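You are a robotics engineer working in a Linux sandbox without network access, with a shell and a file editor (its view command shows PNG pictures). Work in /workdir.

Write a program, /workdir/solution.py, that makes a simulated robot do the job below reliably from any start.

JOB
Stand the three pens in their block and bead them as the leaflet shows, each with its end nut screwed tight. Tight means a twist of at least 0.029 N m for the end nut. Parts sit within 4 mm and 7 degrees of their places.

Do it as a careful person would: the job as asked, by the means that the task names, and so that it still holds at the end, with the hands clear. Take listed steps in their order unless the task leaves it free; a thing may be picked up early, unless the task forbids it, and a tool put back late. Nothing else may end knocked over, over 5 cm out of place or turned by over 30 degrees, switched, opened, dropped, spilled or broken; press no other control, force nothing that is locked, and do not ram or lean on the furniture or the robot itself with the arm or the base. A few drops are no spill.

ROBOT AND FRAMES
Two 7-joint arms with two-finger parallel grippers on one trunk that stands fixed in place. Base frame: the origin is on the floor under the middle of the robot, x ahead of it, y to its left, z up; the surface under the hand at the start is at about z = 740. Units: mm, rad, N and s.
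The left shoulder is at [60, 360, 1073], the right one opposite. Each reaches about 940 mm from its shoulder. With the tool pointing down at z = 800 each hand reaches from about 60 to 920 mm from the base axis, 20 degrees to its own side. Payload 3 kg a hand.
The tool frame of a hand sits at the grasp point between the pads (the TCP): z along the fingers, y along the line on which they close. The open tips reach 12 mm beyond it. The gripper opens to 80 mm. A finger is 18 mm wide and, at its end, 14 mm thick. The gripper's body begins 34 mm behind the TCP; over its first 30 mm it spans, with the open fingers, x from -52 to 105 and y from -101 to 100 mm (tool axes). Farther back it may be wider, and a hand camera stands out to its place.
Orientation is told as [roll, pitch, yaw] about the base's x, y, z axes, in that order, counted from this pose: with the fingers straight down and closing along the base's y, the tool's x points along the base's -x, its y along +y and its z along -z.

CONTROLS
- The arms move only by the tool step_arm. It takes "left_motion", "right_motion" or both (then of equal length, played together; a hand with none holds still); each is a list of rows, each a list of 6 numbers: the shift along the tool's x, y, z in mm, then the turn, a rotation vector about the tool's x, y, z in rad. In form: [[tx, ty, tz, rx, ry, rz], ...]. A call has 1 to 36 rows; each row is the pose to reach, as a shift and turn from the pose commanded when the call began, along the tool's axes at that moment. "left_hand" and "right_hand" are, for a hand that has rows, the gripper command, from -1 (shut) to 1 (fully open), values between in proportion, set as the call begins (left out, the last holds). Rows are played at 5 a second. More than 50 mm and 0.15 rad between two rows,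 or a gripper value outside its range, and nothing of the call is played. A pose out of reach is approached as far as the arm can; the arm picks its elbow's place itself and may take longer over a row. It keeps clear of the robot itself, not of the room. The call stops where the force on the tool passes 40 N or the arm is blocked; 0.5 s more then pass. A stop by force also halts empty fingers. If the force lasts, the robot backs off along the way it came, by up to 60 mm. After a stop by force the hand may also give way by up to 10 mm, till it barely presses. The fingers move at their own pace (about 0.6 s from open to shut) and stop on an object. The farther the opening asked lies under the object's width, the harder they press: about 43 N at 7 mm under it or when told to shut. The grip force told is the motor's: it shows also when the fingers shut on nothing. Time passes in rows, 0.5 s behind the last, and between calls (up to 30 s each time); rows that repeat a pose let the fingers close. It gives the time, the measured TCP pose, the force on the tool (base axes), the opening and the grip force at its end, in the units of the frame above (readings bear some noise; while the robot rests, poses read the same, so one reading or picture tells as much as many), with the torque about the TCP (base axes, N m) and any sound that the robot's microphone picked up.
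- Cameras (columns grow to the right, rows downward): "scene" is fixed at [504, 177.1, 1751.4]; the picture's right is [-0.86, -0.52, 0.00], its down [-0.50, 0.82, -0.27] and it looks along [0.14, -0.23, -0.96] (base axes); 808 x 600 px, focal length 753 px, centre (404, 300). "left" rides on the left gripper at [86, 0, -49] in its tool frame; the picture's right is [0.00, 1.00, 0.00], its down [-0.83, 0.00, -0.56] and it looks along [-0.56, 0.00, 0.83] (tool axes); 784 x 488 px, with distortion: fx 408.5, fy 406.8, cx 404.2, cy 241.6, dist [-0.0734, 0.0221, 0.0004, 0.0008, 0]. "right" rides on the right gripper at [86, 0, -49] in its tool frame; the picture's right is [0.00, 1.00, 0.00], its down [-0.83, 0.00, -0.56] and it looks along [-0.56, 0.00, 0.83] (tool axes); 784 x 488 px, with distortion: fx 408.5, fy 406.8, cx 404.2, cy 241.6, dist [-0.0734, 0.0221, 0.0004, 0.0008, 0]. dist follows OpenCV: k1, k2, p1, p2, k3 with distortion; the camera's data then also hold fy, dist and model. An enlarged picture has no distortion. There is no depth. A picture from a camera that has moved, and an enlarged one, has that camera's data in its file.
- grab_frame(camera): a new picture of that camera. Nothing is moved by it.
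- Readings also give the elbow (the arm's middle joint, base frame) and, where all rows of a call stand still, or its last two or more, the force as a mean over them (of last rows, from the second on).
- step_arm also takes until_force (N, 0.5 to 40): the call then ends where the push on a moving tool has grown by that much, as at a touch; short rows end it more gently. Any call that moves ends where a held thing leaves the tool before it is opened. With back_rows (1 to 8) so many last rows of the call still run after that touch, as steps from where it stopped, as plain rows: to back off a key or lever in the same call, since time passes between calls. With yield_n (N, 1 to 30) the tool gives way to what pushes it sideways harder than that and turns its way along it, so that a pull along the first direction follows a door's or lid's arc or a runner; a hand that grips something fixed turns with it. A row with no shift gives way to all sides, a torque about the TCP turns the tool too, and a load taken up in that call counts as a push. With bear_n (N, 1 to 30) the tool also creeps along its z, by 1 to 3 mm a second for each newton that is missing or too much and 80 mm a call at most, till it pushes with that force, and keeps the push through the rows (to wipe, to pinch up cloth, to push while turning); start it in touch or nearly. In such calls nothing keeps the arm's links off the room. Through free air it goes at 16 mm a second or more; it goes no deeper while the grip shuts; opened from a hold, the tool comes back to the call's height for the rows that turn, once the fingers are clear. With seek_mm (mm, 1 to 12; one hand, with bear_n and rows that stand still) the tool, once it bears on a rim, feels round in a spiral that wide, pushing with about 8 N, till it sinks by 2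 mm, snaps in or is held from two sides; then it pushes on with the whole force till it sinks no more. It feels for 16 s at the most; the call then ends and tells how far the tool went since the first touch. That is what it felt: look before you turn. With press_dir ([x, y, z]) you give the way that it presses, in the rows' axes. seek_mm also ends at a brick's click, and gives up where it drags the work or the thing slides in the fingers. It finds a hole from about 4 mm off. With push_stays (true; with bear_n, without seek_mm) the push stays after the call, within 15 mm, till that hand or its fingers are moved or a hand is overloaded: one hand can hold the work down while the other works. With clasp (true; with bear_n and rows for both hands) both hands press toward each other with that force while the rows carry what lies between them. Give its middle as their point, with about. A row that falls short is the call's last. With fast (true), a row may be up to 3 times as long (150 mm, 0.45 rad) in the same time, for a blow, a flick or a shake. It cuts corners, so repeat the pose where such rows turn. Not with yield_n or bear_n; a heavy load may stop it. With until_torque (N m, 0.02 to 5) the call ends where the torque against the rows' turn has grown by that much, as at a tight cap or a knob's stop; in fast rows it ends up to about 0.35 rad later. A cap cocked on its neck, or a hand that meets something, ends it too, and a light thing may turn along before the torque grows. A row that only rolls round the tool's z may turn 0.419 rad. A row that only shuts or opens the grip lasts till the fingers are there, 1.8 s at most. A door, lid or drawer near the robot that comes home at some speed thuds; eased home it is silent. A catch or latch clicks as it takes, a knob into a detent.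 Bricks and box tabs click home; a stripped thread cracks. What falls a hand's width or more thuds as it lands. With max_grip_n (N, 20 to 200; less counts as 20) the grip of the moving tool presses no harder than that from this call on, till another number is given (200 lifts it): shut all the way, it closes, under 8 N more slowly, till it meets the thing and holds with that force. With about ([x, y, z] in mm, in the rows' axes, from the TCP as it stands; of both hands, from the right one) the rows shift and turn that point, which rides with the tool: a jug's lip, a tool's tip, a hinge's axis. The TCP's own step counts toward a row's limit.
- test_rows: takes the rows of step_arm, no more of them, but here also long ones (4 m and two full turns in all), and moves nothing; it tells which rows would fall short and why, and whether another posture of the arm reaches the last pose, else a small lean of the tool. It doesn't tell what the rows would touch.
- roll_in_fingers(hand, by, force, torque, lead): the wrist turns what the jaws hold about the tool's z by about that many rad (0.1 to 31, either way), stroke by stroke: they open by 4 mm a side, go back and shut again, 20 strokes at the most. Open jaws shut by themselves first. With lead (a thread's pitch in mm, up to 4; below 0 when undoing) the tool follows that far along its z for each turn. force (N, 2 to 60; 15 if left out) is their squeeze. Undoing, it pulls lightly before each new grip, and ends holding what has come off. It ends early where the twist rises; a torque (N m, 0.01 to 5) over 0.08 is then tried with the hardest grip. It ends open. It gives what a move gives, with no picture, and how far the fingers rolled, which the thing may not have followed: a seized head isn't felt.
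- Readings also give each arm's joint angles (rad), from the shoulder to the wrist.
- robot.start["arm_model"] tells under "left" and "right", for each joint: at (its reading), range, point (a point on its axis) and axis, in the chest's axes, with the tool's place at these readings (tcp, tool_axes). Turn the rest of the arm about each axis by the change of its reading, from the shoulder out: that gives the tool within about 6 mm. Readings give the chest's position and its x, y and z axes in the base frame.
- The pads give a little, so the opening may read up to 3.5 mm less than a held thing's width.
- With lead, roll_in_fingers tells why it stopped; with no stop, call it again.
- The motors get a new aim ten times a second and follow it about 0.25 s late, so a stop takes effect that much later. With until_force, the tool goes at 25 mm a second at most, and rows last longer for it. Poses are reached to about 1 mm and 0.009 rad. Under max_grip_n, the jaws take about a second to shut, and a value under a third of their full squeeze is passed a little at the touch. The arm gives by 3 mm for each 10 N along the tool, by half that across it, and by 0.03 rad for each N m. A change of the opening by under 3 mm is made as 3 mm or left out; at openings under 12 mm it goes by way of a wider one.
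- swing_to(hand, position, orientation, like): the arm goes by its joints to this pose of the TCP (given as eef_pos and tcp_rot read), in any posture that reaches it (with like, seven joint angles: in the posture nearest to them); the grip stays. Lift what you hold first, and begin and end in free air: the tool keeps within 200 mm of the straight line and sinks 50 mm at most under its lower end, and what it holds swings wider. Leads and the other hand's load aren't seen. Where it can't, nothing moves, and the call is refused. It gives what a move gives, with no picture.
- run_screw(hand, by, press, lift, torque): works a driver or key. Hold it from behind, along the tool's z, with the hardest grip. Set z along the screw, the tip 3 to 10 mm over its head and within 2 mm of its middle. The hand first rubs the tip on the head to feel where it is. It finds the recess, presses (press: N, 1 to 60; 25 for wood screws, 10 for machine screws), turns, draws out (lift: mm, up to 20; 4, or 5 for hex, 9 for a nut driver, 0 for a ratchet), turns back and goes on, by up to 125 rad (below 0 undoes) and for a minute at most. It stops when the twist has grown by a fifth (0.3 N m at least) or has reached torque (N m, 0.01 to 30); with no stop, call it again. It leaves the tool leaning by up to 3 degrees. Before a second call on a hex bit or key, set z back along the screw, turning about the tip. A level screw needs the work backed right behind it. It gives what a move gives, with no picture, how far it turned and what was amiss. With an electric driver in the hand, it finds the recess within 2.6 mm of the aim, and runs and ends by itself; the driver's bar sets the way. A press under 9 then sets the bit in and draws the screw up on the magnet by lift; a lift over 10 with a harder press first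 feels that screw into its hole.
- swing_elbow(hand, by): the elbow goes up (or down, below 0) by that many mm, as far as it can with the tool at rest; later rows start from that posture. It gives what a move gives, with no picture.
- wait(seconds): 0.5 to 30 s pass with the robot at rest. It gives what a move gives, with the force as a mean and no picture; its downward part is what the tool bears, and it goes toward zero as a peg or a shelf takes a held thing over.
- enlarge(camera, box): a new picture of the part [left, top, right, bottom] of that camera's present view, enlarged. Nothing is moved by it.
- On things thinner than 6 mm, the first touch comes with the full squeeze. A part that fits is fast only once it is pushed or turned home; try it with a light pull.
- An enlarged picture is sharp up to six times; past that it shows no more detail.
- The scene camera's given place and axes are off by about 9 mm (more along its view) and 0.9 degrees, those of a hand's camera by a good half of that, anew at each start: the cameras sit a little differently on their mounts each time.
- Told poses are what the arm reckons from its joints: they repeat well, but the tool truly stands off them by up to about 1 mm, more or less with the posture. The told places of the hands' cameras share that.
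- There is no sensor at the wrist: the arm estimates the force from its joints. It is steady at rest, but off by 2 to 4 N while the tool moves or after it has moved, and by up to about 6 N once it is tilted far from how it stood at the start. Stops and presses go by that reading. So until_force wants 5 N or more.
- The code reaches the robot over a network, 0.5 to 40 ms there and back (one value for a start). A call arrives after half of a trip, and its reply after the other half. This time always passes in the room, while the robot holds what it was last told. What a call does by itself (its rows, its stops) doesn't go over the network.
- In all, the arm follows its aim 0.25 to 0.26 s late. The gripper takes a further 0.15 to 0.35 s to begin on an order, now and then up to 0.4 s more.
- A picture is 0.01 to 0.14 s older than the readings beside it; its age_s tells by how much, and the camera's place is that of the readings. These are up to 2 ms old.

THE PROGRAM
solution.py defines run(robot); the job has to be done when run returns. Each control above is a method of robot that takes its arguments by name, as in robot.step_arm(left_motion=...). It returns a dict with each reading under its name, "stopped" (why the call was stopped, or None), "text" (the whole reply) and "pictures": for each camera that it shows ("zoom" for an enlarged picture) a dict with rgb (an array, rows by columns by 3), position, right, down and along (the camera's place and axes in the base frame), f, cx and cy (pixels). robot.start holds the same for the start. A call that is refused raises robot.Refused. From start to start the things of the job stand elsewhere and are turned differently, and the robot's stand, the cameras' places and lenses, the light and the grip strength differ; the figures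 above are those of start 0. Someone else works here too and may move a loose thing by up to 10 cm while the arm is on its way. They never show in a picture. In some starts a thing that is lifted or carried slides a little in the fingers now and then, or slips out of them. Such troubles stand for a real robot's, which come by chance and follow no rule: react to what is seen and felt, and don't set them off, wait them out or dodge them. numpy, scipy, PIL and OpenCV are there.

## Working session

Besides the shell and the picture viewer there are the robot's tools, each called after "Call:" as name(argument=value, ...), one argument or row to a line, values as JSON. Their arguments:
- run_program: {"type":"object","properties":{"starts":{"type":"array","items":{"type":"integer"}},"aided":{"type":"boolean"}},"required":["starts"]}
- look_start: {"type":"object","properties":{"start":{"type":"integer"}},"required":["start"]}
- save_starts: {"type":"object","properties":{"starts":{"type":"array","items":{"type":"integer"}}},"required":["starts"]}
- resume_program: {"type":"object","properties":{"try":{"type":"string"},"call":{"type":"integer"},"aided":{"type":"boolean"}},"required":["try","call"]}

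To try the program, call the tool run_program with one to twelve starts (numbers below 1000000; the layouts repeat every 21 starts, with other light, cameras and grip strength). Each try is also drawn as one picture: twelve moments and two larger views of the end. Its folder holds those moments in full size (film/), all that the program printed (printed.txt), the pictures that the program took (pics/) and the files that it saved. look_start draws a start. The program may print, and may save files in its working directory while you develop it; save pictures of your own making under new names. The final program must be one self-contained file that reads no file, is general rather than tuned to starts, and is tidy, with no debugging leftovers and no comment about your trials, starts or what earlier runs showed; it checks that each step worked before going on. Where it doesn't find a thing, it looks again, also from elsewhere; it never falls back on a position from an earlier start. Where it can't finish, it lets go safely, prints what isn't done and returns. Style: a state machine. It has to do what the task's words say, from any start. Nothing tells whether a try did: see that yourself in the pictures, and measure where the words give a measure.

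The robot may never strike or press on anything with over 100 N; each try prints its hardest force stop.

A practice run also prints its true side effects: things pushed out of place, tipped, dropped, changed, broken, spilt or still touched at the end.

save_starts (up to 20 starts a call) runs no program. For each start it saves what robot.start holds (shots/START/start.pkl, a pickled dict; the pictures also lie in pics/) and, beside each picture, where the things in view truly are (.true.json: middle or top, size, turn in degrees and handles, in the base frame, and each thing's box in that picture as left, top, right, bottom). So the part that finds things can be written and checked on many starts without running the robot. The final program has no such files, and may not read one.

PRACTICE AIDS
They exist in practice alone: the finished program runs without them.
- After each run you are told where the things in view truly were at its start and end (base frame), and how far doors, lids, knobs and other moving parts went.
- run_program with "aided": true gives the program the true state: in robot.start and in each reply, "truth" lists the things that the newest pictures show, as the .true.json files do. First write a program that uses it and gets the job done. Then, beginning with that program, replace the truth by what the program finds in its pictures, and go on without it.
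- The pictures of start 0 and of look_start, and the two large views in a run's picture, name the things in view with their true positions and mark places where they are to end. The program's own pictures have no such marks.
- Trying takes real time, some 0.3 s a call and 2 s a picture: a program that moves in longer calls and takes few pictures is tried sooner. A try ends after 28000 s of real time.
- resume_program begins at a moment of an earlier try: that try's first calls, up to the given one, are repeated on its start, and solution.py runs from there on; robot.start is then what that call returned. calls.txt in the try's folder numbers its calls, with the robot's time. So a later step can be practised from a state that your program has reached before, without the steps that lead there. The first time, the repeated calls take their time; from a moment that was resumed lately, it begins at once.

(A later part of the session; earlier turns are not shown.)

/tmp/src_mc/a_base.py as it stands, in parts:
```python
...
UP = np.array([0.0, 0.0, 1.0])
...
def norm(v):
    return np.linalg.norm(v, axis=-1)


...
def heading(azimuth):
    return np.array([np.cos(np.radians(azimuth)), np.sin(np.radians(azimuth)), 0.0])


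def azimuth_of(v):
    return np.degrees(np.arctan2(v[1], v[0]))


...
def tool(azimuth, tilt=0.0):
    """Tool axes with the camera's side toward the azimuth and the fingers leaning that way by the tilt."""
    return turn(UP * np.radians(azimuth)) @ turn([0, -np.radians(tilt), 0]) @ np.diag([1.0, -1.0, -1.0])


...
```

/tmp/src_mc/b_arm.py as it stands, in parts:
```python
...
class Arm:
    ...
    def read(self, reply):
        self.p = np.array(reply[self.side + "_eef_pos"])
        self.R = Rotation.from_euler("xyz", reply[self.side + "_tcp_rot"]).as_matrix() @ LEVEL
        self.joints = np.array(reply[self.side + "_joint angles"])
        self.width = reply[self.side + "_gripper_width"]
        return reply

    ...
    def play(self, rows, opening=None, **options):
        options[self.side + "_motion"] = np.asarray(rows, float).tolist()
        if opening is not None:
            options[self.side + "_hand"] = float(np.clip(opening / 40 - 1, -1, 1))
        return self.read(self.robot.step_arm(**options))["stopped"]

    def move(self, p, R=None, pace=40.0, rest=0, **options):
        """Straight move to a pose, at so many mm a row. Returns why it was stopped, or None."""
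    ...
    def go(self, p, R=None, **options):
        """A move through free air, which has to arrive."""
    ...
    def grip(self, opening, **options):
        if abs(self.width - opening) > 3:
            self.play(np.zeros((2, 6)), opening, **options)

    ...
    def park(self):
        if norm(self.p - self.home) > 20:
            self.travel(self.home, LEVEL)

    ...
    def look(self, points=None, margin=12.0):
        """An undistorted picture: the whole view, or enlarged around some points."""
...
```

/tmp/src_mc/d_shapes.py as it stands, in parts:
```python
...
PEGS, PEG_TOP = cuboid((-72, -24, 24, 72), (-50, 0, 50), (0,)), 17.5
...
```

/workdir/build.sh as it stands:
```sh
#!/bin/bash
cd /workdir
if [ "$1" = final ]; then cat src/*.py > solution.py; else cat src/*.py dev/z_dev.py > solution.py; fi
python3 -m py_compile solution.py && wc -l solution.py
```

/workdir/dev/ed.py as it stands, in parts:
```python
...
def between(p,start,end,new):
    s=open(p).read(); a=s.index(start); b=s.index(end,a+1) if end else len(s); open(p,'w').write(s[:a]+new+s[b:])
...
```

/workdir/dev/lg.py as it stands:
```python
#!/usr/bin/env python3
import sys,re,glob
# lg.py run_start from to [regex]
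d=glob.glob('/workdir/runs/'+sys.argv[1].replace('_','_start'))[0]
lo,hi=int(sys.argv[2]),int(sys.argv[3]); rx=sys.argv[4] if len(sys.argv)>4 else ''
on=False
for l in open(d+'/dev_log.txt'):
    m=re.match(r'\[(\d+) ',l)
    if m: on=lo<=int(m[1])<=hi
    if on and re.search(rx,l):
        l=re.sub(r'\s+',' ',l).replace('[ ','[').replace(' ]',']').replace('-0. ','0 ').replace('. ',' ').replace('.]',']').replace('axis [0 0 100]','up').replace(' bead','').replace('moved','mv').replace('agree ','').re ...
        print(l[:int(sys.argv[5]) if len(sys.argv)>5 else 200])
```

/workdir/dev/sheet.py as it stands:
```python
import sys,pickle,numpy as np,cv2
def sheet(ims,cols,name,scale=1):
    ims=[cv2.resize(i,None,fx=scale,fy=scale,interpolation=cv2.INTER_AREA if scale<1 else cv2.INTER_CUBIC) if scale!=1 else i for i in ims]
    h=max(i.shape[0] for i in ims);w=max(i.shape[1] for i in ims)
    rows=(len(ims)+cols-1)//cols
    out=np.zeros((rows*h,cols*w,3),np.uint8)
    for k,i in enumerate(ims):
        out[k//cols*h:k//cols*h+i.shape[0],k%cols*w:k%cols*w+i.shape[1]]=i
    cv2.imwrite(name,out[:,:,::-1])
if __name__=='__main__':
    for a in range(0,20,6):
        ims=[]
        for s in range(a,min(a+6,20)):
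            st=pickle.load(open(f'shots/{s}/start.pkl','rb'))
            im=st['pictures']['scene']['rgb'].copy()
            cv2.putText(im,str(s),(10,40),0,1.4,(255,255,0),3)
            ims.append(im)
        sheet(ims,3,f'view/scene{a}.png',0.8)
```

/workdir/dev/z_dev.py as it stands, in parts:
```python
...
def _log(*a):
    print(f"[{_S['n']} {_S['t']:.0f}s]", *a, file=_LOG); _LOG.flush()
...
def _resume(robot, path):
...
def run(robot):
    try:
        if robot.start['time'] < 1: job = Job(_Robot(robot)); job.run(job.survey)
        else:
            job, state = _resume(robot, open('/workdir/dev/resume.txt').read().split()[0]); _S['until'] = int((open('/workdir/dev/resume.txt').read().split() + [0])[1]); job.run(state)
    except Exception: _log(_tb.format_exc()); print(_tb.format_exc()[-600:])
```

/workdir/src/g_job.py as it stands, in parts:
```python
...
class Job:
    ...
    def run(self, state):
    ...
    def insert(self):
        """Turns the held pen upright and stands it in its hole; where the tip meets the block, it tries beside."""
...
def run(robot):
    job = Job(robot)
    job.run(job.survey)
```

```bash
cd /workdir; python3 dev/lg.py 031_1 186 230 '' 170 | head -60; python3 dev/rv.py 031_start1 3 0.5 300:5
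```

```text
[186 0s] choose 
[186 0s] fetch blue barrel right [597.9 -266.5 761.5] [240 0] off [0 0 2.4] 
[187 261s] at [480.7 479.5 1051.3] [0.9 1.5 0.6] [621.7 -237.9 934.8] [0.2 0.8 -1.3] 
[188 264s] at [480.7 479.3 1051.4] [0.4 1.5 1.3] [478.9 -479.7 1049.9] [0.3 1.8 -0.1] 
[189 266s] at [480.6 479.6 1051.3] [-0.5 1.7 0.2] [478.7 -479.6 1049.9] [0.4 1.8 0.2] 
[191 270s] at [658.5 -162.4 935.6] [1.7 1.6 -1.1] [478.9 -479.4 1049.8] [0.1 1.4 0.4] 
[192 271s] at [657 -163.3 781.9] [1.7 0.1 0.9] [478.8 -479.3 1049.9] [0 1.7 0.5] 
[193 275s] STOP step_arm stopped in row 15 (left hand): until_force [658.8 -163.2 762.2] 
[193 275s] at [658.8 -163.2 762.2] [2.7 -0.5 0.1] [478.8 -479.4 1049.9] [-0.1 1.5 0.6] 
[194 277s] at [657.9 -162.5 762.4] [3.2 0.2 0.6] [478.8 -479.4 1049.9] [-0.1 1.4 0.5] 
[196 282s] at [657.9 -162.3 762.4] [2 0.1 -3.2] [599.4 -266 816.2] [0.2 1 -0.5] 
[197 282s] loc 1 [598.3 -265.9 759.1] mv [0.4 0.6 0] up 0.91 | blue barrel err [-0.7 0.1 0.1] t 0 
[198 283s] at [657.9 -162.3 762.5] [3.1 -0.8 -2.9] [598.1 -265.7 791.7] [0.3 1.2 0] 
[199 283s] board 0.91 
[200 285s] at [658 -162.3 762.4] [2.9 -0.8 -2.8] [598 -265.9 761.2] [0.7 1.6 0.9] 
[201 286s] at [657.9 -162.2 762.4] [2.8 -0.7 -2.5] [598.6 -266.1 761.5] [0.5 1.6 0.5] 
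[202 287s] at [657.9 -162.3 762.4] [2.9 -0.9 -2.6] [598.6 -266 761.5] [0.2 1.7 0.6] 
[202 287s] grip 16.3 
[202 287s] lift 
[203 287s] loc 1 [598.7 -266.1 758.6] mv [0.1 -0.1 -0.5] axis [1.4 0.2 100] 0.76 | blue barrel err [-0.3 -0.1 -0.4] t 1 
[204 290s] at [658.5 -164.1 770.5] [-3.2 0.4 12] [598.5 -265.5 789.3] [2.9 3.5 -7.7] 
[205 290s] board 0.46 
[206 291s] at [658.3 -161.6 934.9] [3.1 0.3 -2.1] [598.8 -266.2 791.6] [0 1.4 -2.2] 
[207 293s] at [646.7 -152 1019.7] [1.2 1.7 -1.2] [598.6 -266 791.7] [-0.1 1.3 -1.2] 
[209 296s] at [479.8 479.8 1049.8] [-0.6 1.2 0] [598.7 -266.3 791.6] [0.2 1.1 -0.5] 
[209 296s] SETBACK the board comes up with the blue barrel 
[209 296s] recover 
[210 298s] at [479.9 479.7 1049.8] [-0.6 1.3 0] [598.7 -266.3 791.6] [0.2 1 -0.4] 
[211 298s] at [480.5 479.5 1050] [-1.1 1.4 0.5] [598 -265.4 775.5] [0 0.4 -0.3] 
[212 300s] STOP step_arm stopped in row 5 (right hand): until_force [598.6 -266 762.6] 
[212 300s] at [480.5 479.7 1050] [-1 1.4 0.5] [598.6 -266 762.6] [0 0.7 1] 
[213 301s] at [480.5 479.6 1050] [-0.8 1.4 0.4] [598.5 -266 762.6] [-0.2 1 0.6] 
[214 303s] at [480.4 479.6 1050] [0.4 1.4 -1.2] [598.6 -266.5 940] [0.5 1.4 -1.5] 
[215 304s] at [480.5 479.7 1050] [0.3 1.2 -1.2] [598.7 -266.5 939.9] [0.7 1.3 -1.4] 
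[216 307s] at [480.6 479.5 1049.9] [0.1 1.1 -0.8] [479.5 -479.9 1050.3] [0.8 0.9 -1.2] 
[217 308s] at [480.6 479.5 1049.9] [0 1.2 -0.9] [479.9 -479.4 1050.1] [0.6 0.8 -0.9] 
[217 308s] survey 
[218 309s] at [480.6 479.4 1049.9] [-0.1 0.9 -0.9] [479.9 -479.4 1050.2] [0.7 0.7 -1] 
[219 312s] at [480.6 479.6 1050.1] [0.7 1.6 1.1] [639.6 -381.8 1060.2] [-0.8 0.4 0.7] 
[221 314s] at [480.5 479.8 1050.1] [-0.8 2.8 1.2] [639.6 -219.4 1059.3] [0.8 0.1 -0.1] 
[223 315s] at [480.7 479.9 1050] [0.7 0.9 0.6] [640.2 -59.3 1060.8] [0.8 0.8 -0.2] 
[226 319s] at [480.6 479.7 1050] [-0.1 0.8 1.1] [480.4 -479.7 1050.1] [0.8 0.7 0.1] 
[227 321s] at [480.6 479.7 1050] [-0.2 0.7 1.1] [480.3 -479.8 1050.1] [0.9 0.7 0] 
[228 322s] at [640 379.5 1059.4] [-0.4 0.3 -1.6] [480.3 -479.7 1049.9] [-0.3 0.3 -0.7] 
[230 324s] at [640.4 220.4 1061] [-1.4 1 0.7] [480.1 -480 1050] [0.1 0.4 -0.6] 
```

```bash
cd /workdir && python3 - <<'E'
import sys; sys.path.insert(0,'dev'); from ed import *
between(Z,'''            job, state = _resume(''','    except Exception: _log','''            w = open('/workdir/dev/resume.txt').read().split() + ['0']
            job, state = _resume(robot, w[0])
            if w[1] == 'exp': exec(open('/workdir/dev/exp.py').read(), dict(globals(), job=job))
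            else: _S['until'] = int(w[1]); job.run(state)
''')
sub(Z,"print(_tb.format_exc()[-600:])","print(_tb.format_exc()[-150:])")
E
./build.sh; ls runs/031_start1/states; echo /workdir/runs/031_start1/states/202_lift.pkl exp > dev/resume.txt
cat > dev/exp.py <<'E'
_S['verbose']=True
L,Rr=job.left,job.right
L.play(np.zeros((8,6)),bear_n=30,push_stays=True,press_dir=(-UP@L.R).tolist())
_log(_S['text'][:300].replace('\n',' | '))
p0=Rr.p.copy(); R0=Rr.R.copy()
for h in (2,4,6,8,10,12,14,17,20):
    Rr.move(p0+h*UP,R0,pace=1,rest=2)
    Rr.look(Rr.p,40)
    _log('  truth',[(t['name'][:9],t['centre'],t['tilt']) for t in _S['truth'] if t['name'][:4] in('blue','pink') and 'pen' not in t['name']])
E
```

```text
1857 solution.py
186_choose.pkl
186_fetch.pkl
202_lift.pkl
209_recover.pkl
217_survey.pkl
```

Call:
resume_program(
  try="runs/031_start1",
  call=202,
  aided=true,
)

```text
start 1: the program ran to its end; ended at 304 s after 19 calls; force stops 1, the hardest at 40 N; side effects: bp board is still touched; bp blue barrel is still touched; picture: runs/032_start1/film.png
truly, at the start (base frame, mm): pen block middle [734.0, 130.0, 763.0], turned -179.0 degrees; pink pen middle [665.0, 296.0, 759.0], turned -89.0 degrees; white round bead middle [620.0, -401.0, 750.0], turned 119.0 degrees; red diamond bead middle [711.0, -132.0, 758.0], turned -160.0 degrees; yellow round bead middle [785.0, -16.0, 750.0], turned 64.0 degrees; teal pen middle [666.0, 245.0, 759.0], turned -89.0 degrees; blue barrel bead middle [599.0, -266.0, 759.0], turned -86.0 degrees; white diamond bead middle [651.0, 46.0, 750.0], turned 147.0 degrees; green round bead middle [806.0, -68.0, 750.0], turned 139.0 degrees; black pen middle [663.0, 346.0, 759.0], turned -89.0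 degrees; orange round bead middle [837.0, -380.0, 750.0], turned -174.0 degrees; purple barrel bead middle [828.0, -136.0, 750.0], turned 33.0 degrees; pink diamond bead middle [605.0, -220.0, 758.0], turned -103.0 degrees; end nut middle [654.0, -231.0, 756.0], turned -103.0 degrees; end nut middle [693.0, -197.0, 754.0], turned -130.0 degrees; end nut middle [692.0, -290.0, 756.0], turned -103.0 degrees
truly, at the end (base frame, mm): pen block middle [734.0, 130.0, 763.0], turned -179.0 degrees; pink pen middle [665.0, 296.0, 759.0], turned -89.0 degrees; yellow round bead middle [785.0, -16.0, 750.0], turned 64.0 degrees; teal pen middle [666.0, 245.0, 759.0], turned -89.0 degrees; blue barrel bead middle [600.0, -265.0, 778.0], turned -87.0 degrees; white diamond bead middle [651.0, 46.0, 750.0], turned 147.0 degrees; green round bead middle [806.0, -68.0, 750.0], turned 139.0 degrees; black pen middle [663.0, 346.0, 759.0], turned -89.0 degrees; orange round bead middle [837.0, -380.0, 750.0], turned -174.0 degrees; purple barrel bead middle [828.0, -136.0, 750.0], turned 33.0 degrees; pink diamond bead middle [607.0, -219.0, 771.0], turned -104.0 degrees; end nut middle [656.0, -231.0, 769.0], turned -104.0 degrees; end nut middle [693.0, -290.0, 774.0], turned -103.0 degrees; bead board middle [661.0, -209.0, 759.0], turned -104.0 degrees; leaflet middle [1053.0, -28.0, 873.0], turned -105.0 degrees
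```

```bash
cd /workdir; cut -c1-250 runs/032_start1/dev_log.txt
```

```text
[203 289s]   at [ 659.2 -163.5  762.1] [-9.1  7.4 30. ] [ 599.2 -266.4  761.6] [3.9 0.3 0.6]
[203 289s] time: 289.4 | left_eef_pos: [659.2, -163.5, 762.1] | left_tcp_rot: [0.003, -0.428, -1.836] | left_ft_force: [-9.1, 7.4, 30.0] | left_mean force: [-7.16, 6.44, 24.15] | left_still pressing with: 30 | left_torque: [0.48, 0.4, -0.09] | left_g
[204 291s]   at [ 659.2 -163.5  762.1] [-9.4  7.6 30.1] [ 598.9 -266.7  761.7] [ 6.4  0.6 -2.5]
[205 291s]   truth [('blue barr', [600.0, -266.0, 759.0], 0), ('pink diam', [606.0, -220.0, 758.0], 0)]
[206 293s]   at [ 659.2 -163.5  762.3] [-10.    7.9  30.7] [ 598.4 -267.   763.3] [ 6.6 -1.3 -7.7]
[207 293s]   truth [('blue barr', [599.0, -266.0, 760.0], 3), ('pink diam', [606.0, -220.0, 758.0], 0)]
[208 294s]   STOP step_arm stopped in row 6 (left hand): the force on the tool passed its limit at 40 N (the readings are from after the stop); the commanded pose is now the mea [ 598.2 -267.3  765.5]
[208 294s]   at [ 659.4 -163.5  762.8] [0.7 2.  0.8] [ 598.2 -267.3  765.5] [ 0.   0.5 -2.2]
[209 294s]   truth [('blue barr', [599.0, -267.0, 762.0], 3), ('pink diam', [606.0, -220.0, 760.0], 1)]
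[210 296s]   at [ 659.6 -162.7  763.9] [-0.3  2.3  2.7] [ 599.  -266.2  768.8] [-0.4 -0.8 -2.5]
[211 296s]   truth [('blue barr', [600.0, -265.0, 765.0], 3), ('pink diam', [607.0, -219.0, 762.0], 2)]
[212 298s]   at [ 659.5 -162.8  764.7] [-0.7  3.2  5.3] [ 599.2 -265.7  771.8] [ 1.2  0.9 -3.7]
[213 298s]   truth [('blue barr', [600.0, -265.0, 768.0], 3), ('pink diam', [607.0, -219.0, 764.0], 3)]
[214 299s]   at [ 659.9 -163.   765.5] [-0.1  2.2  6.2] [ 598.8 -265.7  774.2] [ 2.3  1.5 -4.7]
[215 299s]   truth [('blue barr', [600.0, -265.0, 770.0], 3), ('pink diam', [607.0, -219.0, 766.0], 4)]
[216 301s]   at [ 659.9 -163.1  765.8] [-0.3  2.2  6.4] [ 598.9 -265.7  775.4] [ 1.3  1.8 -4.7]
[217 301s]   truth [('blue barr', [600.0, -265.0, 771.0], 4), ('pink diam', [607.0, -219.0, 766.0], 4)]
[218 302s]   at [ 659.7 -163.4  766.7] [-0.6  1.5  6.2] [ 598.6 -265.4  778.1] [ 1.8  1.3 -5.1]
[219 302s]   truth [('blue barr', [600.0, -265.0, 774.0], 4), ('pink diam', [607.0, -218.0, 768.0], 5)]
[220 304s]   at [ 659.8 -164.2  767.9] [-1.4 -0.7  6.7] [ 599.  -266.1  781.8] [ 3.4  2.5 -5.7]
[221 304s]   truth [('blue barr', [600.0, -265.0, 778.0], 5), ('pink diam', [607.0, -219.0, 771.0], 6)]
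```

```bash
cd /workdir; cat > dev/exp.py <<'E'
_S['verbose']=False
L,Rr=job.left,job.right
T=job.table; part=job.grasp.thing
def tr(tag):
    Rr.look(Rr.p,60)
    f=[l for l in _S['text'].split('\n')]
    _log(tag,Rr.p,'w',Rr.width,[(t['name'][:4],t['centre'],t['tilt']) for t in _S['truth'] if t['name'][:4] in('blue','pink','bead') and 'pen' not in t['name']])
def ft(): return [l for l in _S['text'].split('\n') if l.startswith(('right_ft','right_torque'))]
L.park()
Rr.grip(28); p0=Rr.p.copy(); Rr.go(p0+40*UP)
pegs=T.board.p+PEGS@T.board.R.T; peg=pegs[norm((pegs-part.p)[:,:2]).argmin()]
rad=azimuth_of(part.p-peg); _log('radial',rad)
R=tool(rad+270); _log('y',R[:,1]*100)
Rr.go(p0+40*UP,R); Rr.move(p0-4*UP,R,until_force=7,pace=3); _log(ft()); Rr.grip(0,max_grip_n=200); tr('gripped')
side=np.sign(R[:,1]@heading(rad))
for k in range(7):
    s=Rr.play([[0,0,0,-side*0.025*i,0,0] for i in (1,2,2)],about=[0,side*22.7,12],bear_n=12); _log(s,ft())
    tr('roll %d'%(k+1))
Rr.move(Rr.p+8*UP,pace=2,rest=1); _log(ft()); tr('up')
E
```

```text
(no output)
```

Call:
resume_program(
  try="runs/031_start1",
  call=202,
  aided=true,
)

```text
start 1: the program ran to its end; ended at 313 s after 26 calls; force stops 1, the hardest at 40 N; side effects: none; picture: runs/033_start1/film.png
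truly, at the start (base frame, mm): pen block middle [734.0, 130.0, 763.0], turned -179.0 degrees; pink pen middle [665.0, 296.0, 759.0], turned -89.0 degrees; white round bead middle [620.0, -401.0, 750.0], turned 119.0 degrees; red diamond bead middle [711.0, -132.0, 758.0], turned -160.0 degrees; yellow round bead middle [785.0, -16.0, 750.0], turned 64.0 degrees; teal pen middle [666.0, 245.0, 759.0], turned -89.0 degrees; blue barrel bead middle [599.0, -266.0, 759.0], turned -86.0 degrees; white diamond bead middle [651.0, 46.0, 750.0], turned 147.0 degrees; green round bead middle [806.0, -68.0, 750.0], turned 139.0 degrees; black pen middle [663.0, 346.0, 759.0], turned -89.0 degrees; orange round bead middle [837.0, -380.0, 750.0], turned -174.0 degrees; purple barrel bead middle [828.0, -136.0, 750.0], turned 33.0 degrees; pink diamond bead middle [605.0, -220.0, 758.0], turned -103.0 degrees; end nut middle [654.0, -231.0, 756.0], turned -103.0 degrees; end nut middle [693.0, -197.0, 754.0], turned -130.0 degrees; end nut middle [692.0, -290.0, 756.0], turned -103.0 degrees
truly, at the end (base frame, mm): pen block middle [734.0, 130.0, 763.0], turned -179.0 degrees; pink pen middle [665.0, 296.0, 759.0], turned -89.0 degrees; white round bead middle [620.0, -401.0, 750.0], turned 119.0 degrees; red diamond bead middle [681.0, -111.0, 758.0], turned -150.0 degrees; yellow round bead middle [785.0, -16.0, 750.0], turned 64.0 degrees; teal pen middle [666.0, 245.0, 759.0], turned -89.0 degrees; blue barrel bead middle [601.0, -267.0, 762.0], turned -77.0 degrees; white diamond bead middle [651.0, 46.0, 750.0], turned 147.0 degrees; green round bead middle [806.0, -68.0, 750.0], turned 139.0 degrees; black pen middle [663.0, 346.0, 759.0], turned -89.0 degrees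; orange round bead middle [837.0, -380.0, 750.0], turned -174.0 degrees; purple barrel bead middle [828.0, -136.0, 750.0], turned 33.0 degrees; pink diamond bead middle [601.0, -219.0, 759.0], turned -94.0 degrees; end nut middle [651.0, -223.0, 757.0], turned -94.0 degrees; end nut middle [665.0, -211.0, 755.0], turned 60.0 degrees; end nut middle [698.0, -274.0, 756.0], turned -92.0 degrees
```

```bash
cd /workdir; cut -c1-220 runs/033_start1/dev_log.txt
```

```text
[208 296s] radial 4.623285493148045
[208 296s] y [-99.7  -8.1   0. ]
[210 301s]   STOP step_arm stopped in row 16 (right hand): until_force [ 598.6 -265.2  760.1]
[210 301s] ['right_ft_force: [0.1, 1.0, 0.0]', 'right_torque: [0.04, 0.01, -0.19]']
[211 303s]   grip 16.2
[212 303s] gripped [ 598.8 -265.2  760.1] w 16.2 [('blue', [599.0, -266.0, 758.0], 1), ('pink', [603.0, -219.0, 758.0], 0), ('bead', [657.0, -205.0, 748.0], 0)]
[213 304s] None ['right_ft_force: [-3.0, 1.2, 12.1]', 'right_torque: [0.02, 0.64, -0.09]']
[214 304s] roll 1 [ 598.4 -265.2  760.5] w 16.3 [('blue', [599.0, -266.0, 759.0], 1), ('pink', [603.0, -219.0, 758.0], 1), ('bead', [657.0, -205.0, 749.0], 1)]
[215 305s] None ['right_ft_force: [-1.3, 0.6, 11.2]', 'right_torque: [-0.11, 0.71, -0.08]']
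[216 305s] roll 2 [ 597.5 -265.1  761.9] w 16.3 [('blue', [598.0, -266.0, 760.0], 4), ('pink', [602.0, -219.0, 759.0], 3), ('bead', [657.0, -205.0, 752.0], 3)]
[217 306s] None ['right_ft_force: [-4.1, 0.9, 13.2]', 'right_torque: [-0.12, 1.06, -0.13]']
[218 306s] roll 3 [ 596.8 -265.   763.1] w 16.3 [('blue', [597.0, -266.0, 761.0], 7), ('pink', [602.0, -219.0, 760.0], 5), ('bead', [656.0, -205.0, 754.0], 5)]
[219 307s] None ['right_ft_force: [-3.9, 1.3, 13.8]', 'right_torque: [-0.32, 1.16, -0.17]']
[220 307s] roll 4 [ 595.9 -265.3  764.3] w 16.3 [('blue', [597.0, -266.0, 763.0], 10), ('pink', [601.0, -219.0, 761.0], 7), ('bead', [656.0, -206.0, 757.0], 7)]
[221 308s] None ['right_ft_force: [-3.7, 2.7, 12.8]', 'right_torque: [-0.44, 1.02, -0.29]']
[222 308s] roll 5 [ 594.9 -265.1  765.6] w 16.3 [('blue', [596.0, -266.0, 764.0], 13), ('pink', [601.0, -219.0, 761.0], 9), ('bead', [656.0, -206.0, 759.0], 9)]
[223 310s]   STOP step_arm stopped in row 3 (right hand): the force on the tool passed its limit at 40 N (the readings are from after the stop); the commanded pose is now the me [ 596.5 -266.1  766.2]
[223 310s] stopped in row 3 (right hand): the force on the tool passed its limit at 40 N (the readings are from after the stop); the commanded pose is now the measured one ['right_ft_force: [1.1, 0.6, -0.5]', 'right_torq
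[224 310s] roll 6 [ 596.5 -266.1  766.2] w 19.3 [('blue', [599.0, -266.0, 760.0], 6), ('pink', [604.0, -220.0, 758.0], 0), ('bead', [658.0, -206.0, 748.0], 0)]
[225 311s] None ['right_ft_force: [-4.5, -1.5, 13.2]', 'right_torque: [0.01, 0.57, -0.07]']
[226 311s] roll 7 [ 597.4 -265.3  766.4] w 16.8 [('blue', [600.0, -266.0, 760.0], 12), ('pink', [605.0, -219.0, 758.0], 0), ('bead', [659.0, -205.0, 748.0], 0)]
[227 313s]   off right [ 597.4 -265.3  774.4] by [ 0.5 -0.3 -6.1] way [0. 0. 8.] {'pace': 2, 'rest': 1} q4 2.37 ['right_ft_force: [0.0, 1.3, -2.3]']
[227 313s] ['right_ft_force: [0.0, 1.3, -2.3]', 'right_torque: [-0.2, 0.27, -0.04]']
[228 313s] up [ 597.9 -265.6  768.3] w 16.5 [('blue', [601.0, -267.0, 762.0], 15), ('pink', [601.0, -219.0, 759.0], 0), ('bead', [653.0, -199.0, 749.0], 0)]
```

```bash
cd /workdir && ls && wc -l src/* dev/z_dev.py && cat build.sh && cat dev/resume.txt 2>/dev/null
```

```text
__pycache__
build.sh
dev
pics
runs
shots
solution.py
src
start0
view
   84 src/a_base.py
  227 src/b_arm.py
  172 src/c_view.py
   99 src/d_shapes.py
  102 src/e_survey.py
  457 src/f_table.py
  605 src/g_job.py
  111 dev/z_dev.py
 1857 total
#!/bin/bash
cd /workdir
if [ "$1" = final ]; then cat src/*.py > solution.py; else cat src/*.py dev/z_dev.py > solution.py; fi
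python3 -m py_compile solution.py && wc -l solution.py
/workdir/runs/031_start1/states/202_lift.pkl exp
```

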